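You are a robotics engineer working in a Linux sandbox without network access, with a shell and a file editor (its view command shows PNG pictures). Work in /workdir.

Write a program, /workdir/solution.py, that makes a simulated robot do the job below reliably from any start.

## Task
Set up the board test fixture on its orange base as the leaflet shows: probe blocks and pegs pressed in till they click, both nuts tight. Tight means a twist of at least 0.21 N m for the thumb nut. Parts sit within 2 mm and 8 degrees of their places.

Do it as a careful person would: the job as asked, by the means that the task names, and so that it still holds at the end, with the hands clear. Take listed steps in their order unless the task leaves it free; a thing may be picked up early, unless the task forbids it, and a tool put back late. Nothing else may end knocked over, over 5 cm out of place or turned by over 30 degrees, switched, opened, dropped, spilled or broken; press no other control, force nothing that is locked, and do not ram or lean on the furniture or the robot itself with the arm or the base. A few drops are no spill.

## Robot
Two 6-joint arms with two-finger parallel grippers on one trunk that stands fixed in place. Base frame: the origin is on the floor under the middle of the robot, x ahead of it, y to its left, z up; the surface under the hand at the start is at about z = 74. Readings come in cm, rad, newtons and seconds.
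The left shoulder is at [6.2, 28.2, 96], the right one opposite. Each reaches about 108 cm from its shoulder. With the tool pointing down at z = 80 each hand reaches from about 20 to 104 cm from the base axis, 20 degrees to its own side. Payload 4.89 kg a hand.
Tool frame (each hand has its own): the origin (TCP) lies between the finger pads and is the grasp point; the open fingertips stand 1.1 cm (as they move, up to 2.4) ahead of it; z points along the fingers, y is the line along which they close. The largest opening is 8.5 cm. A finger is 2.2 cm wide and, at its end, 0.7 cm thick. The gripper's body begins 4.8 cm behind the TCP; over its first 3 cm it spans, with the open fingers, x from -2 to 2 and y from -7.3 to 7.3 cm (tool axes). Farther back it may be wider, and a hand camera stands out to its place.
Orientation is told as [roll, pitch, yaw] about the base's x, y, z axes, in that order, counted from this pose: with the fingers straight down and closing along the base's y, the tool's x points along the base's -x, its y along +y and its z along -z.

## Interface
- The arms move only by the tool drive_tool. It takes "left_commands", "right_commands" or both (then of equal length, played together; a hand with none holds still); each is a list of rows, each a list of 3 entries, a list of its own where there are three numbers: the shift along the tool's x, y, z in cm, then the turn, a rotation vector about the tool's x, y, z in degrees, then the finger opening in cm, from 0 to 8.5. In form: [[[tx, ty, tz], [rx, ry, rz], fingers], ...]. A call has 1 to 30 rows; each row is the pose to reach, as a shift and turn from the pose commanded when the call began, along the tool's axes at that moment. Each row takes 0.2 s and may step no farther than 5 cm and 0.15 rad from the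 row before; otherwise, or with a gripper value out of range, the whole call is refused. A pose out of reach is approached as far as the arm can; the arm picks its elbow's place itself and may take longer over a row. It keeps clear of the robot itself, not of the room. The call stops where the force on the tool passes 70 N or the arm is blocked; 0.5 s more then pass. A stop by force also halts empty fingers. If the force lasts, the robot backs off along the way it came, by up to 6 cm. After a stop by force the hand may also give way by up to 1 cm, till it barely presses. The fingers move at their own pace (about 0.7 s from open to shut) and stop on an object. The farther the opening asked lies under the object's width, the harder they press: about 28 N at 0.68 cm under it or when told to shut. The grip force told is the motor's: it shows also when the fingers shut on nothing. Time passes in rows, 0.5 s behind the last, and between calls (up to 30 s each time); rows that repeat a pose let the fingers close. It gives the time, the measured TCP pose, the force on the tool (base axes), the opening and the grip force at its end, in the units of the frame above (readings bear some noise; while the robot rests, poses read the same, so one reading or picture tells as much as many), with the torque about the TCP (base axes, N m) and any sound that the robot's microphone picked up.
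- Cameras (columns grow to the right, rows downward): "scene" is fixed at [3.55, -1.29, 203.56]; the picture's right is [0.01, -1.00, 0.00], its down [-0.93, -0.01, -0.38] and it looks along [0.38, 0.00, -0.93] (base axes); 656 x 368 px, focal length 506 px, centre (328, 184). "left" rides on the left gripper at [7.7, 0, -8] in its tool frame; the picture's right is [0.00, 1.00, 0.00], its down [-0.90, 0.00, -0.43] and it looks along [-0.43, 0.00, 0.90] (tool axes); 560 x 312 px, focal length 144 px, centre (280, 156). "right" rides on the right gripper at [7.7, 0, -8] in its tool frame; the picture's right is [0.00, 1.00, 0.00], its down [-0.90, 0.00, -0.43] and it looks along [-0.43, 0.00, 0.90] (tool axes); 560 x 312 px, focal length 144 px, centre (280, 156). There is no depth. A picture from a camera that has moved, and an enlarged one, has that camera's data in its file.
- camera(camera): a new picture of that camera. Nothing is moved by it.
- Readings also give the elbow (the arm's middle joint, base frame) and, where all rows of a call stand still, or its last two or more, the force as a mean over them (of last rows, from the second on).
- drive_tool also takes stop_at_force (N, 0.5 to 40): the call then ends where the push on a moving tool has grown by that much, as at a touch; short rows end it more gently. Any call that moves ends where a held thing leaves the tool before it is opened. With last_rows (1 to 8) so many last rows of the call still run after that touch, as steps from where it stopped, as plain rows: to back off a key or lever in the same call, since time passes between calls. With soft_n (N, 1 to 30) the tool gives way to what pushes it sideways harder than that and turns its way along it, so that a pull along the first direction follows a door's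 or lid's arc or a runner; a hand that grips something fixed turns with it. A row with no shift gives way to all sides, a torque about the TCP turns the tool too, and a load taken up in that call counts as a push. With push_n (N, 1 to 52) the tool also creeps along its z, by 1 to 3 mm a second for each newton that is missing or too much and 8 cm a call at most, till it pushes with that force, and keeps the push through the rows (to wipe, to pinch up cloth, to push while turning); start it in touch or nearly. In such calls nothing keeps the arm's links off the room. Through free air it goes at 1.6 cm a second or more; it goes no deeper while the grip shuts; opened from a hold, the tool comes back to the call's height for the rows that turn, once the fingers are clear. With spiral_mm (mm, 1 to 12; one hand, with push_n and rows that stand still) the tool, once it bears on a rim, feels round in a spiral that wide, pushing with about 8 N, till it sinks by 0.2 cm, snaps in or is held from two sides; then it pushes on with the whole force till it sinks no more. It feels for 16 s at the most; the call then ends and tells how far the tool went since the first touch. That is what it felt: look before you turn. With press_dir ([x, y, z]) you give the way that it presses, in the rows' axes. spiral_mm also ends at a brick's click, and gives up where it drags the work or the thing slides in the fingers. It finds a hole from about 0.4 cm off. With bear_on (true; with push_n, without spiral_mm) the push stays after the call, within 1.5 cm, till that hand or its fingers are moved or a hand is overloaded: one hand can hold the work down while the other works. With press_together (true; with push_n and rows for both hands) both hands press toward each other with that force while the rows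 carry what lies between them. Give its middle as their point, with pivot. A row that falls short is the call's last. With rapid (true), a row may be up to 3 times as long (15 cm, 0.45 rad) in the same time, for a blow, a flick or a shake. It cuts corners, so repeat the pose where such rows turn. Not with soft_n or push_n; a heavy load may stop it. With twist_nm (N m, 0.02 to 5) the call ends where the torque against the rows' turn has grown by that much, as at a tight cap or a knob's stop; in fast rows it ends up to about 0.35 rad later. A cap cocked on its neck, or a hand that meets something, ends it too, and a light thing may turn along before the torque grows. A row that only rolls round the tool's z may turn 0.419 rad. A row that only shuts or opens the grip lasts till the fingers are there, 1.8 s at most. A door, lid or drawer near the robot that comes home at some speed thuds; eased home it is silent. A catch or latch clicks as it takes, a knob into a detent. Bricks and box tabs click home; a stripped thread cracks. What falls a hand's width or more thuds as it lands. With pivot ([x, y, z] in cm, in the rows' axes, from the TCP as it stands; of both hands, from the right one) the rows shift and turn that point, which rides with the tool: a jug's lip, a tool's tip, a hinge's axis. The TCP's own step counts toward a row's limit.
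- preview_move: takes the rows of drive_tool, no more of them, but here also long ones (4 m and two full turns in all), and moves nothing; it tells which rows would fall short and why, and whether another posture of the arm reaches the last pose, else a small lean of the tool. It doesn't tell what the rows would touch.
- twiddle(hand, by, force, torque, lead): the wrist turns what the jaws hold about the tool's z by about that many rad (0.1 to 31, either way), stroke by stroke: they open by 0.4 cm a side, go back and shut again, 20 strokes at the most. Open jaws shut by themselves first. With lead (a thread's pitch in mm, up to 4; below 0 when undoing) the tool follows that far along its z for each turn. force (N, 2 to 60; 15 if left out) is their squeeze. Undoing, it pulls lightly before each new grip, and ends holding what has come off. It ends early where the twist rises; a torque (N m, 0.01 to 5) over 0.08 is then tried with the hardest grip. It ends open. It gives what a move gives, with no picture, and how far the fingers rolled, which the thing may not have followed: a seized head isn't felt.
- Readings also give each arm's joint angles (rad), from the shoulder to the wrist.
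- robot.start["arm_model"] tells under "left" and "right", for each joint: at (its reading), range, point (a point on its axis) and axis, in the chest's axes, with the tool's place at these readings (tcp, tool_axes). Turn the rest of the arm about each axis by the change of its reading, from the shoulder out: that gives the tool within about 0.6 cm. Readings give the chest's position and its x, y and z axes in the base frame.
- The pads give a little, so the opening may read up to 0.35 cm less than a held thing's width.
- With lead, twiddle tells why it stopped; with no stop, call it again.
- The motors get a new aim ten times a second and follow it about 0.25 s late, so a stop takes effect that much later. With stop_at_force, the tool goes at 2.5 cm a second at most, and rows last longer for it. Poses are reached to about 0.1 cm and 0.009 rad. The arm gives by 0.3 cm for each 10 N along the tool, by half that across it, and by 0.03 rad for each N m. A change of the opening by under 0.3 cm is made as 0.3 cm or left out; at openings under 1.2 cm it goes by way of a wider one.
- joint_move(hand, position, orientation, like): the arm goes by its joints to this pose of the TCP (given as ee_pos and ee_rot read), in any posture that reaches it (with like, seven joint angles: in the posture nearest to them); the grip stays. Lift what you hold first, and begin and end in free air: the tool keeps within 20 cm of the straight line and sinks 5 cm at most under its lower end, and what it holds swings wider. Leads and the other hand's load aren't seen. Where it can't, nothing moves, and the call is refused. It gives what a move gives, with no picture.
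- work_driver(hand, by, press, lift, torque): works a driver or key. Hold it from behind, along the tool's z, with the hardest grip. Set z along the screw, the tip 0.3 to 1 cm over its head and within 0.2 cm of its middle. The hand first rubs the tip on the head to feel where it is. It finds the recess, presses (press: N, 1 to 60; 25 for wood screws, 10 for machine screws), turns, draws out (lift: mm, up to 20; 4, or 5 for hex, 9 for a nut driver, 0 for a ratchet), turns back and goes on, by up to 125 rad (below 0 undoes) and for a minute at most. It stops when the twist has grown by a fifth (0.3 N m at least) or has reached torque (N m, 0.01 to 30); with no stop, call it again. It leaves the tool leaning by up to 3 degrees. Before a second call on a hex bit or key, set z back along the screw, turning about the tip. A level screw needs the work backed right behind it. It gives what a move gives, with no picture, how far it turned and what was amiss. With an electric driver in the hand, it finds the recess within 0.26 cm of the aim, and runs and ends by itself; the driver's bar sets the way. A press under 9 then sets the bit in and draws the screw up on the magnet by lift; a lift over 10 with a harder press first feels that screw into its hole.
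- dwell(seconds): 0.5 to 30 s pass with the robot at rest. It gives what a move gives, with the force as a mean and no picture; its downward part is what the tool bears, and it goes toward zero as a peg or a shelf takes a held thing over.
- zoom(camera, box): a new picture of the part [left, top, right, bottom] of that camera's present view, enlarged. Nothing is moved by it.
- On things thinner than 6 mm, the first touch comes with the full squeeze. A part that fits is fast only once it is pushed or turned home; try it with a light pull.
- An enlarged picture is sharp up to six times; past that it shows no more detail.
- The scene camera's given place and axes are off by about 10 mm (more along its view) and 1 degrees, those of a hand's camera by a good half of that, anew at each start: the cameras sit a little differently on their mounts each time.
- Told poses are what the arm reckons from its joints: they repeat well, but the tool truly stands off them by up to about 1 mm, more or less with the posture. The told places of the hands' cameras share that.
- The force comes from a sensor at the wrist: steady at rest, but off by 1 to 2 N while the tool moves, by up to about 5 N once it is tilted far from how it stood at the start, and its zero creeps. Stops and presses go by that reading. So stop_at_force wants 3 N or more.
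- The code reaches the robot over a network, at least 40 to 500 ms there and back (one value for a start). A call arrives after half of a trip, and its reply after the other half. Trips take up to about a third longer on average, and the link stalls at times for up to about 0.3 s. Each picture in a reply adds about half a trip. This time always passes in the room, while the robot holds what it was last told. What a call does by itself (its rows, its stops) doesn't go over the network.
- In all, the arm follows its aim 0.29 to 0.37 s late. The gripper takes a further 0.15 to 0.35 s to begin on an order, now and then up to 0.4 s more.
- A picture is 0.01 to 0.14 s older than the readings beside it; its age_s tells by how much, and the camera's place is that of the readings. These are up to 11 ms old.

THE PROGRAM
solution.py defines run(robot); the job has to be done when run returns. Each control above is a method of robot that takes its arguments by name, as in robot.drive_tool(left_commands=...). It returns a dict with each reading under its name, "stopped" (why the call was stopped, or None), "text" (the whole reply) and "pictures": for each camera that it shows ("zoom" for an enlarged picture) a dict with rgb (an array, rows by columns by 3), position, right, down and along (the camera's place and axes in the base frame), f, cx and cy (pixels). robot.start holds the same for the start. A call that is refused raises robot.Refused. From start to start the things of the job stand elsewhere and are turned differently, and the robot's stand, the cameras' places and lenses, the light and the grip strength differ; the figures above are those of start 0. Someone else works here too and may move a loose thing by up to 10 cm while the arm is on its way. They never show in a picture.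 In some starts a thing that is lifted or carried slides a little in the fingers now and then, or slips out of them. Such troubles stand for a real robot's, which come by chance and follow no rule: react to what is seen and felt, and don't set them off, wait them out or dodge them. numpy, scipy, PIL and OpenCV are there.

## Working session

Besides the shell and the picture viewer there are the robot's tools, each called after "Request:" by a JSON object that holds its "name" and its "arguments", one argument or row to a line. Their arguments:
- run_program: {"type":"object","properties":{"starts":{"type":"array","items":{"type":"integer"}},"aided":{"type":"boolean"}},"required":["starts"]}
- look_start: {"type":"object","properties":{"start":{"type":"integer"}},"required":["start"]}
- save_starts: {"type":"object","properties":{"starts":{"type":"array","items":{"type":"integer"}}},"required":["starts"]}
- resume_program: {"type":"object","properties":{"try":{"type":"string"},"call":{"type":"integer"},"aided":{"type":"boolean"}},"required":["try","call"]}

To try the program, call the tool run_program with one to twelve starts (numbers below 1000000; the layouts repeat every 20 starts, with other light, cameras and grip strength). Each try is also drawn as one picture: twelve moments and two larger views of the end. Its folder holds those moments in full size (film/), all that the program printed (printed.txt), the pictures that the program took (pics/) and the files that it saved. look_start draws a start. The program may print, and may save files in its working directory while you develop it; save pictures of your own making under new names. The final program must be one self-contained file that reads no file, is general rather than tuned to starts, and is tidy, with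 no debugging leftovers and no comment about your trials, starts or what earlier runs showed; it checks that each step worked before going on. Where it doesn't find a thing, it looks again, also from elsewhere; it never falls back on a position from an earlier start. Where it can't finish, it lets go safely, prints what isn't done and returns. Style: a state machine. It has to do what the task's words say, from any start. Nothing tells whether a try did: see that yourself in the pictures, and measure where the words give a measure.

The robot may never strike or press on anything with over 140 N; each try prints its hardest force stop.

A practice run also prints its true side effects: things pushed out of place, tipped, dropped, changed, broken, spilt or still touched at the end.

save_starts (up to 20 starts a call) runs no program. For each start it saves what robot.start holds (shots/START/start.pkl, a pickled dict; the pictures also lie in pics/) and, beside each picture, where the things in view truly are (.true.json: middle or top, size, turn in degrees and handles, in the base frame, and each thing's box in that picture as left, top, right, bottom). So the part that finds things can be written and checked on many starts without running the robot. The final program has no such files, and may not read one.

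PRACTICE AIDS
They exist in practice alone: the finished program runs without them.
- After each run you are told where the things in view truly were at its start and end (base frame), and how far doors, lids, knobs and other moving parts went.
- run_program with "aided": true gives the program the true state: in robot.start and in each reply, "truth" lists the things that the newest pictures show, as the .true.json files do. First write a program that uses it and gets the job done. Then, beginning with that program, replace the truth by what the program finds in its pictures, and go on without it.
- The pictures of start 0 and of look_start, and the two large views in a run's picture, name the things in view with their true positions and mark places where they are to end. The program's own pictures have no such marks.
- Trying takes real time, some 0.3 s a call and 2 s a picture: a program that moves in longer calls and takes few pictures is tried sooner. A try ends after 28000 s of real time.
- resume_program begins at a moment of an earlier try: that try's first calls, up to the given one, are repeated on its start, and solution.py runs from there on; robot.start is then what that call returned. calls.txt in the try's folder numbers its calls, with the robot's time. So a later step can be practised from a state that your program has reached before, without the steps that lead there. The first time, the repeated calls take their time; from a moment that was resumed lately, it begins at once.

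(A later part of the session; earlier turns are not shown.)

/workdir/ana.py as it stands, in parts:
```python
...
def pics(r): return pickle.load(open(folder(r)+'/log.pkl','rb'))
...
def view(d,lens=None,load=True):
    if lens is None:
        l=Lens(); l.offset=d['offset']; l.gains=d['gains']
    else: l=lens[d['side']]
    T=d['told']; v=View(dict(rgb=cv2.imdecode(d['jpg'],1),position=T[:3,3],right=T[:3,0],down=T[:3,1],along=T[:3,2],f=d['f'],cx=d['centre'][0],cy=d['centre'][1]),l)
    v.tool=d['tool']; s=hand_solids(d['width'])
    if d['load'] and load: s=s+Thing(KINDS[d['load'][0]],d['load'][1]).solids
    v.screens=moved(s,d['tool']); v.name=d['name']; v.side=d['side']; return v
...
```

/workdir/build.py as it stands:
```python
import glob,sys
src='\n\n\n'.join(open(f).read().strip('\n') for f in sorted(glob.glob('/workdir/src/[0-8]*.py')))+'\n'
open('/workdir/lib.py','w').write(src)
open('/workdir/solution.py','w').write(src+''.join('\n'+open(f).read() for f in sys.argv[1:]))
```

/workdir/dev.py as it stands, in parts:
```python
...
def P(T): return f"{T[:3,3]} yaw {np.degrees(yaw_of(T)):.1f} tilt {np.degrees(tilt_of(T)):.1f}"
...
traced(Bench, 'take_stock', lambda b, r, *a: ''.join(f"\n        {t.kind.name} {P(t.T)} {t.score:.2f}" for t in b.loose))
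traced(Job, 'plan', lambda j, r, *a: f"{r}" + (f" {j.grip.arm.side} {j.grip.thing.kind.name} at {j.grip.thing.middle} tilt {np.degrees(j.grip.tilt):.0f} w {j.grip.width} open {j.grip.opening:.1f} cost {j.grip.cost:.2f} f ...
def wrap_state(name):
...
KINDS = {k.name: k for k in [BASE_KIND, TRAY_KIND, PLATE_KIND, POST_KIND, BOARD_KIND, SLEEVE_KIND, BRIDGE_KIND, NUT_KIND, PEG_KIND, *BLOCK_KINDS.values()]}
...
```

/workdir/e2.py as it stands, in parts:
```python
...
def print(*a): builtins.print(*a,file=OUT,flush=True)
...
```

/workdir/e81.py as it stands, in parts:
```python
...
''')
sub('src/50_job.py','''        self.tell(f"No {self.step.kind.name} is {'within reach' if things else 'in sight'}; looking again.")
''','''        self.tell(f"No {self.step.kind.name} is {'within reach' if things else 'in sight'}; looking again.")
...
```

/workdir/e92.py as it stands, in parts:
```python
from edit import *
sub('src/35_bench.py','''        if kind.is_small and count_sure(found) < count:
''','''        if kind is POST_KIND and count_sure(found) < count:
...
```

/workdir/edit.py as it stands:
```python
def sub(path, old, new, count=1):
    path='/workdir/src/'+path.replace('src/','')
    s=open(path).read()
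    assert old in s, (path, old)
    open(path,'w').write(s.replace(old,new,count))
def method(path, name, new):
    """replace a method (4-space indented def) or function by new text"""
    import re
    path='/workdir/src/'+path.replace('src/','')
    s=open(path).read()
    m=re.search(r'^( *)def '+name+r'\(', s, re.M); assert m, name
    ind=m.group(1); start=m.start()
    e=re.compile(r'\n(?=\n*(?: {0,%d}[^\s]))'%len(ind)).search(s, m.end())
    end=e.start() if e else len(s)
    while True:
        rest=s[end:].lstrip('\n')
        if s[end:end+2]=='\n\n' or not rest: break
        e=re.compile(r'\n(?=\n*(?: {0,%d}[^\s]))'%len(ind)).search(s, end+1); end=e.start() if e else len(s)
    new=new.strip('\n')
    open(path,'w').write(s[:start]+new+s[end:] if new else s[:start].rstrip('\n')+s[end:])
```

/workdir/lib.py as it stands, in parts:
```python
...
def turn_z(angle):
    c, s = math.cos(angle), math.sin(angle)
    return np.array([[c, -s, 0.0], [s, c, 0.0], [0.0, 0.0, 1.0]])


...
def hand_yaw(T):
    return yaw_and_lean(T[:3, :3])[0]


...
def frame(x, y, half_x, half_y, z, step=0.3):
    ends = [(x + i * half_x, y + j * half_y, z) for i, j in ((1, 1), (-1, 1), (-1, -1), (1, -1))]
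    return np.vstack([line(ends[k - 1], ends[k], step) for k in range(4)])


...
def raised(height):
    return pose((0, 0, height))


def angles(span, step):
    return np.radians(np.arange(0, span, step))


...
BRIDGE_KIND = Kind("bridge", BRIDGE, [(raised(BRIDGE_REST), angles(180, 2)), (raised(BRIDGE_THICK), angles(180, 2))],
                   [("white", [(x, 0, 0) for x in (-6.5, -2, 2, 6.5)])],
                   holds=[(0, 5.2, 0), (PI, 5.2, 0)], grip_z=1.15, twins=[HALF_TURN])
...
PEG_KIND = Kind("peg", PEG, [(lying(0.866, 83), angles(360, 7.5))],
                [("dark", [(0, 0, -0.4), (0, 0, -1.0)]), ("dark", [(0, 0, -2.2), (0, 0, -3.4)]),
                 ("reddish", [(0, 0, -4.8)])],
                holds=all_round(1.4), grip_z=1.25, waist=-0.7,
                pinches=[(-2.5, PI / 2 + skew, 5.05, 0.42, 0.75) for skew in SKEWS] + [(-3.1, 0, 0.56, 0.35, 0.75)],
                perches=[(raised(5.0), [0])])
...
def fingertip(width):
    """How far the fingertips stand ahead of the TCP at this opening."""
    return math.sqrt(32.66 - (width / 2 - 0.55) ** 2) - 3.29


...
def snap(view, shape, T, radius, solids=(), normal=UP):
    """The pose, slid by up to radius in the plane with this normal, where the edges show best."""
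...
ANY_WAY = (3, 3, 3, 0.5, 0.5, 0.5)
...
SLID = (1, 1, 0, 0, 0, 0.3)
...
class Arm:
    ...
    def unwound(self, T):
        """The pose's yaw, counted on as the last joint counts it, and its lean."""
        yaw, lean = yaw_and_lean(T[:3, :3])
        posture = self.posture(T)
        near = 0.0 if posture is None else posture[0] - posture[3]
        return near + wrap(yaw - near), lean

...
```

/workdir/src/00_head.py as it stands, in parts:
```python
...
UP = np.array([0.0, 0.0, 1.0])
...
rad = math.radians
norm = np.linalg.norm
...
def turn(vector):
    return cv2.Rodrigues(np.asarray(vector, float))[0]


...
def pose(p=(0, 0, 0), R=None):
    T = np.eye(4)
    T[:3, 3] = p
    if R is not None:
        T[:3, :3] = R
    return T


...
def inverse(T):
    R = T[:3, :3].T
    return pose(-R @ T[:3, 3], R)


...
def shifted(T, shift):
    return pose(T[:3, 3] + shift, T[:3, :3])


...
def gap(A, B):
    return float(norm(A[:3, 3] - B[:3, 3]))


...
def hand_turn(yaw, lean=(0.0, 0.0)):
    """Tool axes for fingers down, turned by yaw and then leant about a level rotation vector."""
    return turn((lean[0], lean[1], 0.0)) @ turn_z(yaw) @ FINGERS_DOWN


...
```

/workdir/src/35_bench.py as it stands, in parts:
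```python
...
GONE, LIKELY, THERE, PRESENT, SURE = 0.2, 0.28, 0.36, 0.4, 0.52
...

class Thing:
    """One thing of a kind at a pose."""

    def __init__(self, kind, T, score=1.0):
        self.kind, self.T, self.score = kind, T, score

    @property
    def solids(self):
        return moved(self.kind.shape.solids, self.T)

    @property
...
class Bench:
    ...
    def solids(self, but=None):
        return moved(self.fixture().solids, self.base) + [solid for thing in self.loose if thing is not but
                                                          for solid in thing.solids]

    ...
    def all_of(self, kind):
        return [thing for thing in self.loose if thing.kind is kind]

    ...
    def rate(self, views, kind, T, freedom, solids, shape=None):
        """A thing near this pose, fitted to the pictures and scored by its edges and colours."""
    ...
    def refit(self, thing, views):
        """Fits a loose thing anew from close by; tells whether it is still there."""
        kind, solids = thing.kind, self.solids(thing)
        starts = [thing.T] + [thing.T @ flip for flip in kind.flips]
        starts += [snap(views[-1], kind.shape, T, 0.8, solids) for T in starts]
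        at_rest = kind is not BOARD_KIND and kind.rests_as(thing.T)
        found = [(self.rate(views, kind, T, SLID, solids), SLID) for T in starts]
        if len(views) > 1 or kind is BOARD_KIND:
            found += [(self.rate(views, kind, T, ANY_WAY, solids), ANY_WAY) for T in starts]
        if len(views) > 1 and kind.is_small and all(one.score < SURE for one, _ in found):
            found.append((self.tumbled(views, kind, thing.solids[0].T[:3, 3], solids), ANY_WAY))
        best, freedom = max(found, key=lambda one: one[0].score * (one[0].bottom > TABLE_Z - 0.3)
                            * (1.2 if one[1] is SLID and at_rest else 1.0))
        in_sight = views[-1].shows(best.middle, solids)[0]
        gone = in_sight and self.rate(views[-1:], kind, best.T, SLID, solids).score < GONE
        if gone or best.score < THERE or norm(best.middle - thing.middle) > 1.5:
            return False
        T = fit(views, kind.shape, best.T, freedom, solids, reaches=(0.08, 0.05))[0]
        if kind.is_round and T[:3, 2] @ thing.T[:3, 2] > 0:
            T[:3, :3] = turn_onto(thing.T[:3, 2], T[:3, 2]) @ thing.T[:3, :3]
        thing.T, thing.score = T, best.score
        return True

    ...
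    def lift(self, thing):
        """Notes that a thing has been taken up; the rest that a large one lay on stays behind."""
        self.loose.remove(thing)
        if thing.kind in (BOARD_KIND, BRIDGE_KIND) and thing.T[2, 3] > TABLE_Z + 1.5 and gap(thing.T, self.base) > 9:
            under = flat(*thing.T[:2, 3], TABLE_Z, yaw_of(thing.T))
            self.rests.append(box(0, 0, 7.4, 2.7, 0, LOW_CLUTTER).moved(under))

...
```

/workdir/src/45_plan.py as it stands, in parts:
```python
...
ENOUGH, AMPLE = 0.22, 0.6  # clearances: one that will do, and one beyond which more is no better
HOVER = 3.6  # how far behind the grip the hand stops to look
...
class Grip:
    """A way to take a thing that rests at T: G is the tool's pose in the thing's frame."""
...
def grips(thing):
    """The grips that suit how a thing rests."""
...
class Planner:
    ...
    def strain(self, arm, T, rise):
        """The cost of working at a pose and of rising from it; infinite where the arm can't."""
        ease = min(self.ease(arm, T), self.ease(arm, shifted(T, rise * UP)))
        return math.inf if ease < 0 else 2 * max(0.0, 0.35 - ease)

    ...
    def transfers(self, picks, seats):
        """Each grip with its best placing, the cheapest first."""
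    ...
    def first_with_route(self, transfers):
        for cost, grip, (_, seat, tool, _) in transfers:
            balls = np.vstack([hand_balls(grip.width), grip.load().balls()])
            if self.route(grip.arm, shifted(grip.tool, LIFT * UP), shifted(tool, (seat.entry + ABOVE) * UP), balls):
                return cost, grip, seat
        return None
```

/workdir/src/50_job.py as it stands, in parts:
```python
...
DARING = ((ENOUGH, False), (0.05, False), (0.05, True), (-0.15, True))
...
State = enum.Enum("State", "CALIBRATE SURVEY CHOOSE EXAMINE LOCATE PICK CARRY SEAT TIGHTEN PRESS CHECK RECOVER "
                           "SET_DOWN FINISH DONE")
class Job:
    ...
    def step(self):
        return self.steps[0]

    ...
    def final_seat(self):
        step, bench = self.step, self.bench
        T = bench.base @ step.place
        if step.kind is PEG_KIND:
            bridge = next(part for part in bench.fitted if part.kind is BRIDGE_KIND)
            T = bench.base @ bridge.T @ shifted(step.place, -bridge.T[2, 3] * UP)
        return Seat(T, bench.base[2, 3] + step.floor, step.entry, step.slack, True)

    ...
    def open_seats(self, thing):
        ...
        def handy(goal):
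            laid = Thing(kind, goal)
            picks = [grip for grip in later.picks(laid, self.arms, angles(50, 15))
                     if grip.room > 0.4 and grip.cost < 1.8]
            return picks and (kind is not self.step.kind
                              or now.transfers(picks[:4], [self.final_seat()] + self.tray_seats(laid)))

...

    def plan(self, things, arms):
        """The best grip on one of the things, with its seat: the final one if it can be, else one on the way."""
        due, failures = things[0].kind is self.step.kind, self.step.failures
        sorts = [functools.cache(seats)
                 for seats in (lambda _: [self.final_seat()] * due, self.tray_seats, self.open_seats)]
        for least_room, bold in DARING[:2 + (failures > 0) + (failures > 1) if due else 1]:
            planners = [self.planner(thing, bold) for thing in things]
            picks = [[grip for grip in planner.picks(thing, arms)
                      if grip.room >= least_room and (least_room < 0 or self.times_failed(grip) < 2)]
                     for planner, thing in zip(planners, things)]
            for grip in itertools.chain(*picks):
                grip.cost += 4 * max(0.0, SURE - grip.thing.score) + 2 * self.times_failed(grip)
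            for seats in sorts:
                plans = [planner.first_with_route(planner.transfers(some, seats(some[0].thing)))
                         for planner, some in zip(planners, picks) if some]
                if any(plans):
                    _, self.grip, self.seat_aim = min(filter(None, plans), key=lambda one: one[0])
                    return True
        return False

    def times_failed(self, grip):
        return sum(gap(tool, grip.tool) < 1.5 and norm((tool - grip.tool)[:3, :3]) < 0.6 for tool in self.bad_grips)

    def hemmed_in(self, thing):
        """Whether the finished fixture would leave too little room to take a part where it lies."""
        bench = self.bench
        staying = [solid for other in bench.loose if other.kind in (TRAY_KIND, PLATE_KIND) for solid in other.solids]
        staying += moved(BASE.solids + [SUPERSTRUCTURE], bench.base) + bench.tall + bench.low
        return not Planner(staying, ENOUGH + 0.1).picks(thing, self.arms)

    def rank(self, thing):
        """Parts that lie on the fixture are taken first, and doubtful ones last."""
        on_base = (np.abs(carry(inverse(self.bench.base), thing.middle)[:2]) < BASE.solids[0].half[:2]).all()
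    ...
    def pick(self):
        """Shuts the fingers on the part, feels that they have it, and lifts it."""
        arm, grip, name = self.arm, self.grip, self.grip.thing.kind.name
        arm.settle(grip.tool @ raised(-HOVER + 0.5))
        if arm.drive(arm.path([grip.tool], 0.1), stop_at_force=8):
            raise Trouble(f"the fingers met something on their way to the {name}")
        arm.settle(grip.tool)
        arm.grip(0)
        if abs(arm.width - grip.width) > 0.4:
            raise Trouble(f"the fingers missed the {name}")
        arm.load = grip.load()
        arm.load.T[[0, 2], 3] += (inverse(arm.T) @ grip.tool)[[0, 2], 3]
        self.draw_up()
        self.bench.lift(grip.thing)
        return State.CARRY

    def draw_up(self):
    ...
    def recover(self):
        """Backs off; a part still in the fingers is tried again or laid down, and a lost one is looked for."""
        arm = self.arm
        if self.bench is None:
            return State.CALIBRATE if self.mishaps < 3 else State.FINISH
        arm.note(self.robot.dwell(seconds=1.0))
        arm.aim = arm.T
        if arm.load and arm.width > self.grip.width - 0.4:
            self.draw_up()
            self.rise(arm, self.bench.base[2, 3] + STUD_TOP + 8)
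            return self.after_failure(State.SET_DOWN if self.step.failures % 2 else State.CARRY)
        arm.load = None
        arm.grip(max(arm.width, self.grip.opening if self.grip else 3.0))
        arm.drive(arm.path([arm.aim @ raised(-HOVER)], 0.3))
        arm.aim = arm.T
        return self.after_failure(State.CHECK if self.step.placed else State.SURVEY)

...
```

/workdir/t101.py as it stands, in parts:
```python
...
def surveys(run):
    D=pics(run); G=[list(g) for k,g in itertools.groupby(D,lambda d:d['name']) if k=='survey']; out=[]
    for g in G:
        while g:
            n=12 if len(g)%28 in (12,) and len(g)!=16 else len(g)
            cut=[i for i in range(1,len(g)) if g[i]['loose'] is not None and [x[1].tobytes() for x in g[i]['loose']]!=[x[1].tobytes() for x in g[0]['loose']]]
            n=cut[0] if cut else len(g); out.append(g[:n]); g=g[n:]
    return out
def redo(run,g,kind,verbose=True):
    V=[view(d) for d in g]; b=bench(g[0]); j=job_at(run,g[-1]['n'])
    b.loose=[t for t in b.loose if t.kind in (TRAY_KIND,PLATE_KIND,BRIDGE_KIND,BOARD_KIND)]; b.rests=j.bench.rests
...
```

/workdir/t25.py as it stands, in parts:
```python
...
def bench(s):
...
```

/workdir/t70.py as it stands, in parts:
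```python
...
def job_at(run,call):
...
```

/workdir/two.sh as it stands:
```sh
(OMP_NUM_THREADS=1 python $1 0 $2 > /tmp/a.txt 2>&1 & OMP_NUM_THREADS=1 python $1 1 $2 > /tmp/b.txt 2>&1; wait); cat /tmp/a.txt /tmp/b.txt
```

```bash
cd /workdir; cat src/45_plan.py; sed -n 200,225p src/10_parts.py
```

```text
# ---------------------------------------------------------------- planning

ENOUGH, AMPLE = 0.22, 0.6  # clearances: one that will do, and one beyond which more is no better
HOVER = 3.6  # how far behind the grip the hand stops to look
LIFT = 1.6  # how far a part is drawn up slowly
ABOVE = 0.8  # how far over its seat a part is lined up


class Seat:
    """Where a part goes. The part meets it at entry above its place, and may be let go slack above it."""

    def __init__(self, T, floor, entry=0.0, slack=0.0, final=False):
        self.T, self.floor, self.entry, self.slack, self.final = T, floor, entry, slack, final


class Grip:
    """A way to take a thing that rests at T: G is the tool's pose in the thing's frame."""

    def __init__(self, thing, T, G, width, tilt):
        self.thing, self.T, self.G, self.width, self.tilt = thing, T, G, width, tilt
        self.tool = T @ G
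        self.arm, self.opening, self.room, self.cost = None, None, 0.0, 0.0

    def load(self):
        return Thing(self.thing.kind, inverse(self.G))

    def follow(self, change):
        """Goes along with a change of the thing's pose."""
        self.T, self.tool = change @ self.T, change @ self.tool


def lies(kind, T):
    return kind.is_small and tilt_of(T) > rad(25 if kind.shape is BLOCK else 35)


def righting_grips(nut):
    """Slanting grips on a nut that lies upside down, by which it can be stood on its rim."""
    for spin, (roll, side), tilt in itertools.product(angles(360, 15), ((0, 1), (PI, -1)), (rad(120), rad(135))):
        R = turn_z(roll) @ FINGERS_DOWN @ turn((0, side * tilt, 0))
        edge = -np.sign(R[0, 0]) * R[:, 0]
        corner = np.array([max(0.0, -2.2 * edge[0] - 1.25), 0, -0.13])
        yield Grip(nut, nut.T @ flat(0, 0, 0, spin), pose(corner + 1.1 * edge - fingertip(2.8) * R[:, 2], R), 2.8, tilt)


def corner_grips(thing, T):
    """Slanting grips with a corner of the pads, by which a thing that lies can be stood up."""
    kind = thing.kind
    for (roll, width, depth), side, tilt in itertools.product(kind.holds, (1, -1), angles(150, 15)[2:]):
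        down = -side * heading(roll)
        R = turn_z(roll) @ FINGERS_DOWN @ turn((0, side * tilt, 0))
        if -T[2, :3] @ down > (0.98 if kind.is_round else 0.7) * math.sin(tilt_of(T)) and -T[2, :3] @ R[:, 2] > 0.45:
            edge = R[:, 0] * (1 if R[:, 0] @ down >= 0 else -1)
            slant, depth = max(abs(tilt - PI / 2), 0.01), depth - 0.12
            along = math.copysign(1, edge[2]) * min(1.1, depth / math.tan(2 * slant))
            for shift in (0, -0.7, 0.7) if slant < 0.1 else (0,):
                corner = depth * down + (kind.waist + along + shift) * UP
                yield Grip(thing, T, pose(corner - 1.1 * edge - fingertip(width) * R[:, 2], R), width, tilt)


def pinch_grips(thing, T):
    """Grips from straight above on a thing that lies, for tight places."""
    spin = PI / 2 * round(math.atan2(T[2, 1], T[2, 0]) / (PI / 2))
    down = turn_onto(heading(spin), T[2, :3]) @ turn_z(spin) @ turn((0, -PI / 2, 0))
    for z, across, width, depth, reach in thing.kind.pinches:
        for roll, shift in itertools.product((0, PI), np.linspace(-reach, reach, 1 + 2 * round(reach / 0.4))):
            R = down @ turn_z(across + roll)
            G = pose(z * UP + shift * R[:, 0] + (depth - fingertip(width)) * R[:, 2], R)
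            yield Grip(thing, T, G, width, PI + abs(shift))


def grips(thing):
    """The grips that suit how a thing rests."""
    kind = thing.kind
    if kind is NUT_KIND and tilt_of(thing.T) > rad(145):
        yield from righting_grips(thing)
        return
    for T in [thing.T @ twin for twin in kind.twins if twin is not HALF_TURN]:
        if tilt_of(T) < rad(50):
            for roll, width, _ in kind.holds:
                yield Grip(thing, T, pose((0, 0, kind.grip_z), turn_z(roll) @ FINGERS_DOWN), width, 0.0)
        if lies(kind, T):
            T = T @ pose(R=turn_z(math.atan2(T[2, 1], T[2, 0]))) if kind.is_round else T
            yield from pinch_grips(thing, T)
            yield from corner_grips(thing, T)


class Planner:
    """Finds grips, placings and routes that keep the hand and arm clear of what is on the bench."""

    def __init__(self, obstacles, least_room):
        self.obstacles, self.least_room, self.known = obstacles, least_room, {}

    def remembered(self, key, T, work):
        key = (key, np.round(T + 1e-4, 2).tobytes())
            self.known[key] = work()

    def room(self, T, *openings):
        """The hand's clearance at a pose; the table counts only where it is touched."""
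        def work():
            balls = np.vstack([hand_balls(opening) for opening in openings])
            if lowest(T, balls) < TABLE_Z + 0.05:
                return -1.0
            return clearance(carry_balls(T, balls), self.obstacles, AMPLE)
        return self.remembered(openings, T, work)

    def ease(self, arm, T):
        """The room to the nearest joint limit, or less near an obstacle; below 0 where the arm can't be there."""
        def work():
            posture = arm.posture(T)
            if posture is None or clearance(posture[2], arm.keep_out, 0.5) < 0:
                return -1.0
            room = clearance(posture[2], self.obstacles + [TABLE], 4.0) - 0.5
            return -1.0 if room < 0 else min(posture[1] - 0.05, 0.1 * room)
        return self.remembered(arm.side, T, work)

    def strain(self, arm, T, rise):
        """The cost of working at a pose and of rising from it; infinite where the arm can't."""
        ease = min(self.ease(arm, T), self.ease(arm, shifted(T, rise * UP)))
        return math.inf if ease < 0 else 2 * max(0.0, 0.35 - ease)

    def clear(self, poses, balls, margin):
        return all(lowest(T, balls) > TABLE_Z + margin
                   and clearance(carry_balls(T, balls), self.obstacles, margin) >= margin for T in poses)

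    def route(self, arm, start, goal, balls):
        """Corners of the lowest clear way up, across and down; None if there is none.

        A stretched arm draws back as it rises. Failing all else, the way may begin where the arm is cramped.
        """
        way_out = None
        for z in max(start[2, 3], goal[2, 3]) + np.r_[0:9:1.0, 9:30:3.0]:
            ends = [arm.within_reach(shifted(T, (z - T[2, 3]) * UP)) for T in (start, goal)]
            poses = [ends[0]] + arm.between(*ends, speed=0.4)
            slants = [T for foot, end in zip((start, goal), ends) if norm((end - foot)[:2, 3]) > 0.1
                      for T in arm.between(foot, end, 0.2)]
            if self.clear(poses, balls, 1.0) and self.clear(slants, balls, 0.3):
                way = [T for T, end in zip(ends, (start, goal)) if gap(T, end) > 0.05] + [goal]
                cramped = [self.ease(arm, T) < -0.03 for T in poses[::-2]]
                if not any(cramped):
                    return way
                if way_out is None and cramped == sorted(cramped) and not cramped[0] and self.ease(arm, start) < 0:
                    way_out = way
        return way_out

    def picks(self, thing, arms, tilts=None):
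        """The grips that an arm can take, the best first; with tilts, only those at one of them."""
        found = []
        for grip in grips(thing):
            if tilts is not None and not np.isclose(grip.tilt, tilts).any():
                continue
            hover = grip.tool @ raised(-HOVER)
            for play in (2.2, 1.2, 0.8)[grip.width < 4:]:
                room = min(self.room(grip.tool, grip.width + play, grip.width), self.room(hover, grip.width + play))
                if room > AMPLE / 2:
                    break
            if room < self.least_room:
                continue
            for arm in arms:
                taken = copy.copy(grip)
                taken.arm, taken.opening, taken.room = arm, grip.width + play, room
                taken.cost = (4 * (AMPLE - room) + 0.6 * (play < 1) + 0.3 * (grip.tool[2, 0] < -0.1)
                              + min(self.strain(arm, grip.tool, 9), 3 + self.strain(arm, grip.tool, 3))
                              + self.strain(arm, hover, 0)
                              + 0.005 * gap(arm.T, grip.tool)
                              + 0.1 * abs(arm.unwound(grip.tool)[0] - arm.unwound(arm.T)[0]))
                if taken.cost < math.inf:
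                    found.append(taken)
        return sorted(found, key=lambda one: one.cost)

    def placings(self, arm, start, load, width, seats):
        """For a part held at load: cost, seat, the tool's pose with the part home, and how far short it stays."""
        kind, G = load.kind, inverse(load.T)
        ways = [pose(R=turn_z(a)) for a in angles(360, 15)] if kind.is_round else kind.twins
        fingers, found = hand_balls(width), []
        for seat in seats:
            for way in ways if tilt_of(seat.T) < 0.1 else [np.eye(4)]:
                tool = seat.T @ way @ G
                short = max(0.0, seat.floor + 0.12 - lowest(tool, fingers))
                low = shifted(tool, short * UP)
                if short <= seat.slack + 1e-6 and tool[2, 2] < -0.45:
                    cost = max(self.strain(arm, low, seat.entry + 3), self.strain(arm, low @ raised(-HOVER), 3))
                    room = self.room(low, width, width + 0.8) if cost < math.inf else -1.0
                    if room > self.least_room:
                        cost += 4 * (AMPLE - room) + 0.1 * abs(arm.unwound(tool)[0] - arm.unwound(start)[0])
                        found.append((cost + 0.3 * (tool[2, 0] < -0.1), seat, tool, short))
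        return sorted(found, key=lambda one: one[0])

    def transfers(self, picks, seats):
        """Each grip with its best placing, the cheapest first."""
        found = []
        for grip in picks:
            awkward = 1.5 * abs(grip.tilt - PI / 4) if grip.tilt else 0.0
            if len(found) < 6 or grip.cost + awkward < found[5][0]:
                for placing in self.placings(grip.arm, grip.tool, grip.load(), grip.width, seats)[:1]:
                    found = sorted(found + [(grip.cost + awkward + placing[0], grip, placing)], key=lambda one: one[0])
        return found

    def first_with_route(self, transfers):
        for cost, grip, (_, seat, tool, _) in transfers:
            balls = np.vstack([hand_balls(grip.width), grip.load().balls()])
            if self.route(grip.arm, shifted(grip.tool, LIFT * UP), shifted(tool, (seat.entry + ABOVE) * UP), balls):
                return cost, grip, seat
        return None
    return solids


@functools.lru_cache(None)
def hand_balls(width):
    """The whole hand with its camera as balls in the tool frame, for clearance."""
    tip, y = fingertip(width), width / 2
    half = [(x, y + dy, tip, 0.0) for x in (-1.1, -0.55, 0, 0.55, 1.1) for dy in (0, 0.65)]
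    half += [(x, y + 0.33, tip - dz, 0.35) for x in (-0.8, 0, 0.8) for dz in (0.35, 0.9, 1.5, 2.1, 2.8, 3.5)]
    half += [(x, y + 0.95, tip - dz, 0.42) for x in (-0.7, 0, 0.7) for dz in (1.1, 1.7, 2.3, 2.9, 3.5)]
    for s in np.linspace(0, 1, 5):
        half += [(x, (y + 2.1) * (1 - s) + 5.9 * s, (tip - 5.0) * (1 - s) + (tip - 9.6) * s, 1.05)
                 for x in (-0.6, 0.6)]
        half += [(x, (y + 0.75) * (1 - s) + 1.4 * s, (tip - 4.5) * (1 - s) - 7.5 * s, 0.85) for x in (-1.2, 0, 1.2)]
    half += [(0, 1.2, -6.9, 2.2), (0, 3.0, -9.0, 2.0), (-4.0, 0.7, -9.2, 1.8), (-4.0, 0.7, -11.0, 1.8)]
    half += [(x, 0.7, z, 1.15) for x, z in ((8.3, -9.1), (7.4, -9.7), (8.9, -10.5), (7.9, -11.0))]
    half = np.array(half)
    body = [(0, 0, z, 4.0) for z in (-11.5, -14.5, -17.5, -21.0)] + [(5.5, 0, -11.0, 1.2)]
    return np.vstack([half, half * [1, -1, 1, 1], body])
```

```bash
cd /workdir; cat t70.py | head -30; echo ----; cat t101.py | head -30; echo ----; cat mc2.py; n=$(grep -n "DROP nut" runs/033_start161/log.txt | tail -1 | cut -d: -f1); tail -n +$n runs/033_start161/log.txt | grep -E "^(== (examine|pick)|!!|    (plan: T|refit))|        nut" | cut -c1-150 | uniq | head -8; for r in 162 163 164 168; do grep -A8 -m1 "== examine" runs/033_start$r/log.txt | grep refit; done
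```

```text
from ana import *
def job_at(run,call):
    f=folder(run); S=pickle.load(open(f+'/snap.pkl','rb')); k=max(n for n in S if n<=call); s=S[k]
    class F: start=pickle.load(open(f+'/start.pkl','rb'))
    j=Job(F); j.tell=print
    for a,(off,g),(aim,op) in zip(j.arms,s['lens'],s['aims']): a.lens.offset,a.lens.gains=off,g; a.T=a.aim=aim; a.opening=a.width=op
    b=j.bench=Bench(pose((*(s['chart']+(36,48)),77.2))); b.base=s['base']
    b.fitted=[Thing(KINDS[n],T) for n,T in s['fitted']]; b.loose=[Thing(KINDS[n],T,sc) for n,T,sc in s['loose']]
    b.tall,b.low=([Solid(T,h) for T,h in s['clutter'] if (h[2]>LOW_CLUTTER)==q] for q in (True,False)); b.free_spots=s['free']; b.rests=[Solid(T,h) for T,h in s.get('rests',[])]
    j.steps=j.steps[len(j.steps)-s['steps']:]; return j
----
from t70 import *
import time,re
def surveys(run):
    D=pics(run); G=[list(g) for k,g in itertools.groupby(D,lambda d:d['name']) if k=='survey']; out=[]
    for g in G:
        while g:
            n=12 if len(g)%28 in (12,) and len(g)!=16 else len(g)
            cut=[i for i in range(1,len(g)) if g[i]['loose'] is not None and [x[1].tobytes() for x in g[i]['loose']]!=[x[1].tobytes() for x in g[0]['loose']]]
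            n=cut[0] if cut else len(g); out.append(g[:n]); g=g[n:]
    return out
def redo(run,g,kind,verbose=True):
    V=[view(d) for d in g]; b=bench(g[0]); j=job_at(run,g[-1]['n'])
    b.loose=[t for t in b.loose if t.kind in (TRAY_KIND,PLATE_KIND,BRIDGE_KIND,BOARD_KIND)]; b.rests=j.bench.rests
    b.map_clutter(V); t0=time.time()
    c=best_first(b.candidates(V,kind,sum(s.kind is kind for s in j.steps)))
    print(run,g[-1]['n'],len(g),'%.0fs'%(time.time()-t0),[(t.middle.round(1).tolist(),round(np.degrees(tilt_of(t.T))),round(t.score,2)) for t in c[:4]],flush=True)
    return V,b,c
if __name__=='__main__':
    run,kind,lo=sys.argv[2].split(',')
    for g in [g for g in surveys(run) if g[0]['n']>int(lo)][int(sys.argv[1]):4:2]: redo(run,g,KINDS[kind])
----
from mc import *
S=pickle.load(open('data/mc.pkl','rb'))
names=sys.argv[2].split(',') if len(sys.argv)>2 else None
R=collections.defaultdict(list)
for i,(name,s,n,T,z) in list(enumerate(S))[int(sys.argv[1])::2]:
    if names and name not in names: continue
    j=staged(s,n); th=Thing(j.step.kind,T); j.bench.loose.append(th)
    room=max([g.room for g in j.planner(th,bold=True).picks(th,j.arms)]+[-1])
    R[name].append((i,room,z))
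for name,r in R.items():
    r=np.array(r); print(name,len(r),'none',(r[:,1]<-.15).sum(),'(on table %d)'%((r[:,1]<-.15)&(r[:,2]<75)).sum(),'<.05',(r[:,1]<.05).sum(),'<.22',(r[:,1]<.22).sum(),r[r[:,1]<-.15,0].astype(int).tolist())
!! carry: dropped on purpose
!! The nut isn't in its place; looking for it.
        nut [ 51.56 -13.73  75.4 ] yaw 2.8 tilt 0.0 0.66
        nut [66.22 16.12 75.4 ] yaw -137.7 tilt 90.0 0.47
    plan: True right nut at [ 51.56 -13.73  74.7 ] tilt 0 w 2.8 open 4.0 cost 0.80 final True [68.48 12.34 85.4 ]
    refit: True nut [ 51.73 -13.67  75.4 ] yaw 2.8 tilt 0.0 score 0.59
    plan: True right nut at [ 51.73 -13.67  74.7 ] tilt 0 w 2.8 open 4.0 cost 0.46 final True [68.48 12.34 85.4 ]
    refit: True nut [ 51.61 -13.72  75.53] yaw 2.9 tilt 13.1 score 0.72
    refit: True yellow block [61.9   3.45 74.85] yaw 35.7 tilt 0.0 score 0.78
    refit: True green block [60.43 -4.25 78.4 ] yaw -126.1 tilt 90.0 score 0.65
    refit: False red block [70.34 13.23 75.74] yaw 56.7 tilt 116.9 score 0.40
    refit: True red block [71.27 11.93 74.83] yaw -118.2 tilt 56.2 score 0.37
    refit: True sleeve [72.31 -2.68 78.1 ] yaw 21.6 tilt 90.0 score 0.80
```

```bash
cd /workdir; cp -r src src_bak12; cat > e95.py <<'EOF'
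from edit import *
sub('src/45_plan.py','''    """A way to take a thing that rests at T: G is the tool's pose in the thing's frame."""

    def __init__(self, thing, T, G, width, tilt):
        self.thing, self.T, self.G, self.width, self.tilt = thing, T, G, width, tilt
        self.tool = T @ G
''','''    """A way to take a thing that rests at T: G is the tool's pose in the thing's frame.

    A thing that the fingers turn as they shut spans more than its width between them at first.
    """

    def __init__(self, thing, T, G, width, tilt, span=None):
        self.thing, self.T, self.G, self.width, self.tilt = thing, T, G, width, tilt
        self.tool, self.span = T @ G, span or width
''')
sub('src/45_plan.py','''class Planner:
''','''def rough_grips(thing):
    """Grips from above at any yaw, which only serve to get a small thing out of a tight place."""
    body, balls = thing.solids[0], thing.balls()
    width = round(2 * body.half.min(), 1)
    for yaw, lean, shift in itertools.product(angles(360, 10), (0, 0.3, -0.3), (0, 0.4, -0.4, 0.8, -0.8)):
        R = hand_turn(yaw) @ turn((0, lean, 0))
        middle = body.T[:3, 3] + shift * R[:, 0]
        x, y, z = ((balls[:, :3] - middle) @ R).T
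        between = (np.abs(x) < 1.3 + balls[:, 3]) & (z < 0.5 + balls[:, 3])
        low, high = (y - balls[:, 3])[between].min(), (y + balls[:, 3])[between].max()
        tool = pose(middle + (low + high) / 2 * R[:, 1] + (0.3 - fingertip(width)) * R[:, 2], R)
        grip = Grip(thing, thing.T, inverse(thing.T) @ tool, width, 0.0, round(high - low + 0.3, 1))
        grip.cost = 0.5 * (grip.span - width) + abs(shift) + abs(lean)
        yield grip


class Planner:
''')
sub('src/45_plan.py','''    def picks(self, thing, arms, tilts=None):
        """The grips that an arm can take, the best first; with tilts, only those at one of them."""
        found = []
        for grip in grips(thing):
            if tilts is not None and not np.isclose(grip.tilt, tilts).any():
                continue
            hover = grip.tool @ raised(-HOVER)
            for play in (2.2, 1.2, 0.8)[grip.width < 4:]:
                room = min(self.room(grip.tool, grip.width + play, grip.width), self.room(hover, grip.width + play))
''','''    def picks(self, options, arms):
        """Those of the grips that an arm can take, the best first."""
        found = []
        for grip in options:
            hover = grip.tool @ raised(-HOVER)
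            for play in (2.2, 1.2, 0.8)[grip.width < 4:]:
                opening = grip.span + play
                room = min(self.room(grip.tool, opening, *{grip.span, grip.width}), self.room(hover, opening))
''')
sub('src/45_plan.py','''                taken.arm, taken.opening, taken.room = arm, grip.width + play, room
                taken.cost = (4 * (AMPLE - room) + 0.6 * (play < 1) + 0.3 * (grip.tool[2, 0] < -0.1)
                              + min(self.strain(arm, grip.tool, 9), 3 + self.strain(arm, grip.tool, 3))
                              + self.strain(arm, hover, 0)
                              + 0.005 * gap(arm.T, grip.tool)
                              + 0.1 * abs(arm.unwound(grip.tool)[0] - arm.unwound(arm.T)[0]))
''','''                taken.arm, taken.opening, taken.room = arm, opening, room
                taken.cost += (4 * (AMPLE - room) + 0.6 * (play < 1) + 0.3 * (grip.tool[2, 0] < -0.1)
                               + min(self.strain(arm, grip.tool, 9), 3 + self.strain(arm, grip.tool, 3))
                               + self.strain(arm, hover, 0) + 0.005 * gap(arm.T, grip.tool)
                               + 0.1 * abs(arm.unwound(grip.tool)[0] - arm.unwound(arm.T)[0]))
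''')
sub('src/50_job.py','''            picks = [grip for grip in later.picks(laid, self.arms, angles(50, 15))
                     if grip.room > 0.4 and grip.cost < 1.8]
''','''            picks = [grip for grip in later.picks((grip for grip in grips(laid) if grip.tilt < rad(50)), self.arms)
                     if grip.room > 0.4 and grip.cost < 1.8]
''')
sub('src/50_job.py','.picks(thing, self.arms)','.picks(grips(thing), self.arms)')
method('src/50_job.py','plan','''    def plan(self, things, arms):
        """The best grip on one of the things, with its seat: the final one, one on the way, or none after all."""
        due, failures = things[0].kind is self.step.kind, self.step.failures
        sorts = [functools.cache(seats)
                 for seats in (lambda _: [self.final_seat()] * due, self.tray_seats, self.open_seats)]
        for least_room, bold in DARING[:2 + (failures > 0) + (failures > 1) if due else 1]:
            planners = [self.planner(thing, bold) for thing in things]
            picks = [self.promising(planner.picks(grips(thing), arms), least_room)
                     for planner, thing in zip(planners, things)]
            for seats in sorts:
                plans = [planner.first_with_route(planner.transfers(some, seats(some[0].thing)))
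                         for planner, some in zip(planners, picks) if some]
                if any(plans):
                    _, self.grip, self.seat_aim = min(filter(None, plans), key=lambda one: one[0])
                    return True
            picks = [grip for planner, thing in zip(planners, things) if bold and thing.kind.is_small
                     for grip in self.promising(planner.picks(rough_grips(thing), arms), least_room)]
            if picks:
                self.grip, self.seat_aim = min(picks, key=lambda grip: grip.cost), None
                return True
        return False

    def promising(self, picks, least_room):
        """The grips with so much room; they cost more on a doubtful thing, and where they have failed before."""
        kept = []
        for grip in picks:
            failed = sum(gap(T, grip.tool) < 1.5 and norm((T - grip.tool)[:3, :3]) < 0.6 for T in self.bad_grips)
            grip.cost += 4 * max(0.0, SURE - grip.thing.score) + 2 * failed
            if grip.room >= least_room and (least_room < 0 or failed < 2):
                kept.append(grip)
        return kept
''')
sub('src/50_job.py','''    def times_failed(self, grip):
        return sum(gap(tool, grip.tool) < 1.5 and norm((tool - grip.tool)[:3, :3]) < 0.6 for tool in self.bad_grips)

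''','')
sub('src/50_job.py','''        arm.grip(0)
        if abs(arm.width''','''        arm.grip(0)
        if self.seat_aim is None and arm.width > 0.3:
            grip.width = round(arm.width, 1)
        if abs(arm.width''')
sub('src/50_job.py','''        self.bench.lift(grip.thing)
        return State.CARRY
''','''        self.bench.lift(grip.thing)
        return State.CARRY if self.seat_aim else State.SET_DOWN
''')
sub('src/50_job.py','''State.SET_DOWN if self.step.failures % 2 else State.CARRY)''','''State.CARRY if self.seat_aim and self.step.failures % 2 == 0 else State.SET_DOWN)''')
sub('src/35_bench.py','''        if len(views) > 1 and kind.is_small and all(''','''        if all(one.score < SURE for one, _ in found):
            turned = [pose(thing.middle, turn(axis * angle)) @ shifted(thing.T, -thing.middle)
                      for axis, angle in [(UP, 0.08 * k) for k in (-3, -2, -1, 1, 2, 3)]]
            found += [(self.rate(views, kind, snap(views[-1], kind.shape, T, 0.8, solids), SLID, solids), SLID)
                      for T in turned]
        if len(views) > 1 and kind.is_small and all(''')
sub('dev.py','final {j.seat_aim.final} {j.seat_aim.T[:3,3]}"','final {j.seat_aim and (j.seat_aim.final, j.seat_aim.T[:3,3])}"')
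EOF
python e95.py; python build.py >/dev/null; python lint.py | grep -v "unused method"; grep -n "def method" -A12 edit.py; grep -n "def clearance" -A16 src/00_head.py; grep -n "def hand_turn" -A6 src/*.py
```

```text
unused top ['run']
unread attrs set()
undefined []
long []
6:def method(path, name, new):
7-    """replace a method (4-space indented def) or function by new text"""
8-    import re
9-    path='/workdir/src/'+path.replace('src/','')
10-    s=open(path).read()
11-    m=re.search(r'^( *)def '+name+r'\(', s, re.M); assert m, name
12-    ind=m.group(1); start=m.start()
13-    e=re.compile(r'\n(?=\n*(?: {0,%d}[^\s]))'%len(ind)).search(s, m.end())
14-    end=e.start() if e else len(s)
15-    while True:
16-        rest=s[end:].lstrip('\n')
17-        if s[end:end+2]=='\n\n' or not rest: break
18-        e=re.compile(r'\n(?=\n*(?: {0,%d}[^\s]))'%len(ind)).search(s, end+1); end=e.start() if e else len(s)
169:def clearance(balls, solids, limit=5.0):
170-    """The least distance from balls (rows of x, y, z, radius) to solids, at most the limit."""
171-    centres, radii = balls[:, :3], balls[:, 3]
172-    low, high = (centres - radii[:, None]).min(0), (centres + radii[:, None]).max(0)
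173-    least = limit
174-    for solid in solids:
175-        middle = solid.T[:3, 3]
176-        if norm(middle - np.clip(middle, low, high)) - solid.reach < least:
177-            least = min(least, float((solid.distance(centres) - radii).min()))
178-    return least
179-
180-
181-def carry_balls(T, balls):
182-    return np.c_[carry(T, balls[:, :3]), balls[:, 3]]
183-
184-
185-def lowest(T, balls):
src/00_head.py:106:def hand_turn(yaw, lean=(0.0, 0.0)):
src/00_head.py-107-    """Tool axes for fingers down, turned by yaw and then leant about a level rotation vector."""
src/00_head.py-108-    return turn((lean[0], lean[1], 0.0)) @ turn_z(yaw) @ FINGERS_DOWN
src/00_head.py-109-
src/00_head.py-110-
src/00_head.py-111-def yaw_and_lean(R):
src/00_head.py-112-    lean = turn_onto(-UP, R[:, 2])Traceback (most recent call last):
  File "/workdir/e95.py", line 124, in <module>
    sub('dev.py','final {j.seat_aim.final} {j.seat_aim.T[:3,3]}"','final {j.seat_aim and (j.seat_aim.final, j.seat_aim.T[:3,3])}"')
    ~~~^^^^^^^^^^^^^^^^^^^^^^^^^^^^^^^^^^^^^^^^^^^^^^^^^^^^^^^^^^^^^^^^^^^^^^^^^^^^^^^^^^^^^^^^^^^^^^^^^^^^^^^^^^^^^^^^^^^^^^^^^^^^
  File "/workdir/edit.py", line 3, in sub
    s=open(path).read()
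      ~~~~^^^^^^
FileNotFoundError: [Errno 2] No such file or directory: '/workdir/src/dev.py'
```

```bash
cd /workdir; sed -i 's/final {j.seat_aim.final} {j.seat_aim.T\[:3,3\]}"/final {j.seat_aim and (j.seat_aim.final, j.seat_aim.T[:3,3])}"/' dev.py; cat > e96.py <<'EOF'
from edit import *
sub('src/35_bench.py','''            turned = [pose(thing.middle, turn(axis * angle)) @ shifted(thing.T, -thing.middle)
                      for axis, angle in [(UP, 0.08 * k) for k in (-3, -2, -1, 1, 2, 3)]]
            found += [(self.rate(views, kind, snap(views[-1], kind.shape, T, 0.8, solids), SLID, solids), SLID)
                      for T in turned]
''','''            turned = [(pose(thing.middle, turn_z(0.08 * k)) @ shifted(thing.T, -thing.middle), SLID)
                      for k in (-3, -2, -1, 1, 2, 3)]
            tipped = [(shifted(thing.T @ T, z * UP), ANY_WAY) for T in TIPPED.get(kind, ()) for z in (-1, 0, 1)]
            found += [(self.rate(views, kind, snap(views[-1], kind.shape, T, 0.8, solids), freedom, solids), freedom)
                      for T, freedom in turned + tipped * (len(views) > 1)]
''')
sub('src/35_bench.py','''

class Thing:''','''# How the bridge lies when it has fallen half off its rest.
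TIPPED = {BRIDGE_KIND: [pose(R=turn(tilt)) for tilt in ((0.4, 0, 0), (-0.4, 0, 0), (0, 0.12, 0), (0, -0.12, 0))]}


class Thing:''')
EOF
python e96.py; python build.py >/dev/null; cat > t120.py <<'EOF'
from t101 import *
def close(run,a,b,kind,c):
    g=[d for d in pics(run) if a<=d['n']<=b]; V=[view(d) for d in g]; B=bench(g[0])
    th=min(B.all_of(kind),key=lambda t:norm(t.middle-c))
    for k in range(1,len(V)+1):
        t0=time.time(); r=B.refit(th,V[:k]); print(run,k,r,P(th.T),th.middle,'%.2f'%th.score,'%.1fs'%(time.time()-t0))
close('33_167',493,497,PEG_KIND,(54.3,16.8,74.6))
close('33_160',454,460,BRIDGE_KIND,(49,-2,75))
EOF
python t120.py; cat > t121.py <<'EOF'
from t101 import *
cases=[('33_178','post',(68.9,10,76),480),('33_163','post',(65.3,1.9,74.6),390),('33_162','yellow block',(61.9,3.5,75.7),90),('33_164','red block',(70.5,12.6,75.7),60),('33_163','green block',(61,-4.6,78.4),150),('33_168','sleeve',(74.6,-1.6,78.1),420),('33_161','nut',(66.2,16.1,75.4),560),('33_175','post',(62,14,75),260)]
for run,kind,c,lo in cases[int(sys.argv[1])::2]:
    kind=KINDS[kind]
    for g in [g for g in surveys(run) if g[0]['n']>lo and g[0]['step']==kind.name][:3]:
        V,b,cs=redo(run,g,kind); j=job_at(run,g[-1]['n']+1)
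        near=[t for t in cs if norm(t.middle-c)<2]
        if not near: continue
        j.bench.loose=[t for t in j.bench.loose if not(t.kind is kind and norm(t.middle-c)<2)]+near[:1]; j.step.failures=2; t0=time.time()
        r=j.plan(near[:1],j.arms)
        print('     plan',r,r and f"rough {j.seat_aim is None} room {j.grip.room:.2f} span {j.grip.span} open {j.grip.opening:.1f} cost {j.grip.cost:.1f} yaw {np.degrees(hand_yaw(j.grip.tool)):.0f}",'%.0fs'%(time.time()-t0),flush=True)
EOF
time bash two.sh t121.py
```

```text
33_167 1 True [56.65 16.45 74.87] yaw -179.7 tilt 83.0 [54.19 16.82 74.56] 0.57 0.3s
33_167 2 True [56.72 16.42 74.87] yaw -179.7 tilt 83.0 [54.27 16.81 74.56] 0.54 0.2s
33_160 1 True [49.48 -1.88 75.  ] yaw 95.3 tilt 0.0 [49.48 -1.88 74.5 ] 0.39 0.2s
33_160 2 True [49.29 -1.86 76.1 ] yaw 95.2 tilt 25.1 [49.08 -1.88 75.65] 0.82 1.0s
33_160 3 True [49.29 -1.86 76.09] yaw 95.3 tilt 25.4 [49.08 -1.88 75.64] 0.82 0.3s
33_178 525 16 28s [([46.0, -4.6, 76.2], 0, 0.39), ([43.7, 32.0, 76.2], 0, 0.37)]
33_178 555 16 27s [([93.7, 51.7, 74.6], 90, 0.37), ([52.1, -34.7, 76.2], 0, 0.37), ([46.0, -3.8, 76.2], 0, 0.29)]
33_178 579 12 31s [([81.8, -33.6, 76.2], 0, 0.35), ([46.0, -3.7, 76.2], 0, 0.33), ([45.9, -5.1, 76.2], 0, 0.32), ([51.8, -34.6, 76.2], 0, 0.31)]
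33_162 136 16 7s [([61.9, 3.5, 75.6], 0, 0.8), ([60.1, 50.1, 75.6], 0, 0.4), ([60.6, 50.9, 74.6], 90, 0.4), ([37.7, -15.5, 74.6], 90, 0.39)]
Traceback (most recent call last):
  File "/workdir/t121.py", line 10, in <module>
    r=j.plan(near[:1],j.arms)
  File "/workdir/lib.py", line 1925, in plan
    for grip in self.promising(planner.picks(rough_grips(thing), arms), least_room)]
                               ~~~~~~~~~~~~~^^^^^^^^^^^^^^^^^^^^^^^^^^
  File "/workdir/lib.py", line 1626, in picks
    for play in (2.2, 1.2, 0.8)[grip.width < 4:]:
                ~~~~~~~~~~~~~~~^^^^^^^^^^^^^^^^^
TypeError: slice indices must be integers or None or have an __index__ method
33_163 440 16 7s [([65.5, 1.1, 74.6], 90, 0.77), ([38.3, -2.0, 76.2], 0, 0.35), ([35.3, -35.8, 76.2], 0, 0.34), ([44.2, -28.0, 77.0], 0, 0.32)]
     plan True rough False room 0.53 span 4.3632146555268365 open 6.6 cost 0.6 yaw 96 3s
33_163 471 12 26s [([65.2, 1.8, 74.6], 90, 0.72), ([65.2, 1.7, 74.8], 81, 0.65), ([65.1, 2.2, 74.6], 90, 0.5), ([65.1, 2.3, 74.6], 90, 0.47)]
     plan True rough False room 0.60 span 1.3 open 2.5 cost 0.3 yaw -79 3s
33_163 501 16 34s [([65.2, 2.1, 74.6], 90, 0.48), ([65.1, 2.2, 74.6], 90, 0.44), ([44.1, -28.7, 77.0], 0, 0.35), ([78.7, 8.8, 74.6], 90, 0.31)]
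     plan True rough False room 0.60 span 1.3 open 2.5 cost 0.5 yaw 101 1s
33_164 87 16 36s [([70.9, 12.9, 75.4], 116, 0.41), ([70.5, 12.8, 75.6], 0, 0.38), ([69.2, 1.5, 77.9], 90, 0.34), ([71.2, 12.6, 75.2], 90, 0.3)]
Traceback (most recent call last):
  File "/workdir/t121.py", line 10, in <module>
    r=j.plan(near[:1],j.arms)
  File "/workdir/lib.py", line 1925, in plan
    for grip in self.promising(planner.picks(rough_grips(thing), arms), least_room)]
                               ~~~~~~~~~~~~~^^^^^^^^^^^^^^^^^^^^^^^^^^
  File "/workdir/lib.py", line 1626, in picks
    for play in (2.2, 1.2, 0.8)[grip.width < 4:]:
                ~~~~~~~~~~~~~~~^^^^^^^^^^^^^^^^^
TypeError: slice indices must be integers or None or have an __index__ method
real	1m54.083s
user	3m28.941s
sys	0m0.846s
```

```bash
cd /workdir; sed -i 's/width = round(2 \* body.half.min(), 1)/width = round(2 * float(body.half.min()), 1)/; ' src/45_plan.py; python build.py > /dev/null; sed -i "s/^cases=\[('33_178','post',(68.9,10,76),480),('33_163','post',(65.3,1.9,74.6),390),/cases=[/; s/\[:3\]:$/[:2]:/" t121.py; time bash two.sh t121.py
```

```text
33_162 136 16 7s [([61.9, 3.5, 75.6], 0, 0.8), ([60.1, 50.1, 75.6], 0, 0.4), ([60.6, 50.9, 74.6], 90, 0.4), ([37.7, -15.5, 74.6], 90, 0.39)]
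     plan True rough True room 0.56 span 2.2 open 3.4 cost 1.3 yaw 90 2s
33_162 158 12 6s [([61.9, 3.5, 75.6], 0, 0.77), ([38.3, -15.3, 74.6], 90, 0.41), ([60.6, 51.0, 74.6], 90, 0.41), ([38.2, -6.5, 74.6], 90, 0.41)]
     plan True rough True room 0.58 span 2.2 open 3.4 cost 1.3 yaw 90 2s
33_163 190 16 7s [([61.0, -4.6, 78.4], 90, 0.6), ([60.8, -4.6, 78.8], 0, 0.4), ([60.6, 49.3, 74.6], 90, 0.36), ([59.8, 48.4, 75.6], 0, 0.34)]
     plan True rough True room -0.06 span 1.7 open 2.5 cost 4.4 yaw -50 3s
33_163 212 12 6s [([61.0, -4.7, 78.4], 90, 0.67), ([59.7, 43.1, 75.6], 0, 0.38), ([61.3, -5.0, 78.8], 0, 0.36), ([59.8, 43.2, 75.2], 90, 0.35)]
     plan True rough True room -0.10 span 1.7 open 2.5 cost 4.6 yaw -50 3s
33_161 595 12 13s [([70.1, 60.7, 74.7], 0, 0.39), ([70.1, 60.6, 75.4], 90, 0.38), ([66.0, 15.9, 75.4], 90, 0.38), ([70.0, 59.6, 75.4], 90, 0.33)]
     plan True rough True room 0.50 span 2.6 open 3.8 cost 2.4 yaw 90 2s
33_161 623 16 15s [([65.7, 15.7, 75.4], 90, 0.47), ([66.1, 15.7, 74.8], 31, 0.32), ([65.7, 15.5, 75.4], 90, 0.32), ([66.0, 15.3, 74.7], 180, 0.29)]
     plan True rough True room 0.52 span 2.6 open 3.8 cost 1.9 yaw 90 2s
33_164 87 16 35s [([70.9, 12.9, 75.4], 116, 0.41), ([70.5, 12.8, 75.6], 0, 0.38), ([69.2, 1.5, 77.9], 90, 0.34), ([71.2, 12.6, 75.2], 90, 0.3)]
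     plan True rough True room 0.36 span 3.7 open 4.9 cost 3.7 yaw 70 2s
33_164 134 16 26s [([70.7, 12.6, 75.6], 137, 0.49), ([70.4, 13.3, 75.2], 90, 0.39), ([70.4, 12.8, 74.6], 90, 0.37)]
     plan True rough True room 0.60 span 3.4 open 4.6 cost 2.3 yaw 70 4s
33_168 443 12 6s [([74.6, -1.6, 78.1], 90, 0.7), ([43.9, -34.2, 74.9], 90, 0.44), ([43.9, -29.1, 74.9], 90, 0.37), ([63.1, 29.7, 78.8], 90, 0.37)]
     plan True rough True room 0.60 span 5.2 open 6.4 cost 2.4 yaw 90 3s
33_168 471 16 7s [([74.6, -1.5, 78.1], 90, 0.7), ([62.8, 29.5, 78.8], 90, 0.33), ([76.2, 18.1, 78.8], 90, 0.32), ([62.8, 18.2, 78.8], 90, 0.32)]
     plan True rough True room 0.60 span 5.2 open 6.4 cost 2.4 yaw -90 3s
33_175 277 12 9s [([56.8, 26.6, 79.1], 0, 0.66), ([52.2, 26.5, 79.1], 0, 0.66), ([66.0, 26.9, 79.1], 0, 0.64), ([61.1, 26.2, 78.6], 90, 0.58)]
33_175 369 16 28s [([61.1, 26.1, 78.8], 93, 0.6), ([61.1, 26.2, 78.6], 90, 0.55), ([61.2, 26.3, 78.6], 90, 0.47), ([61.1, 26.3, 78.6], 90, 0.46)]
real	2m7.469s
user	3m19.329s
sys	0m0.816s
```

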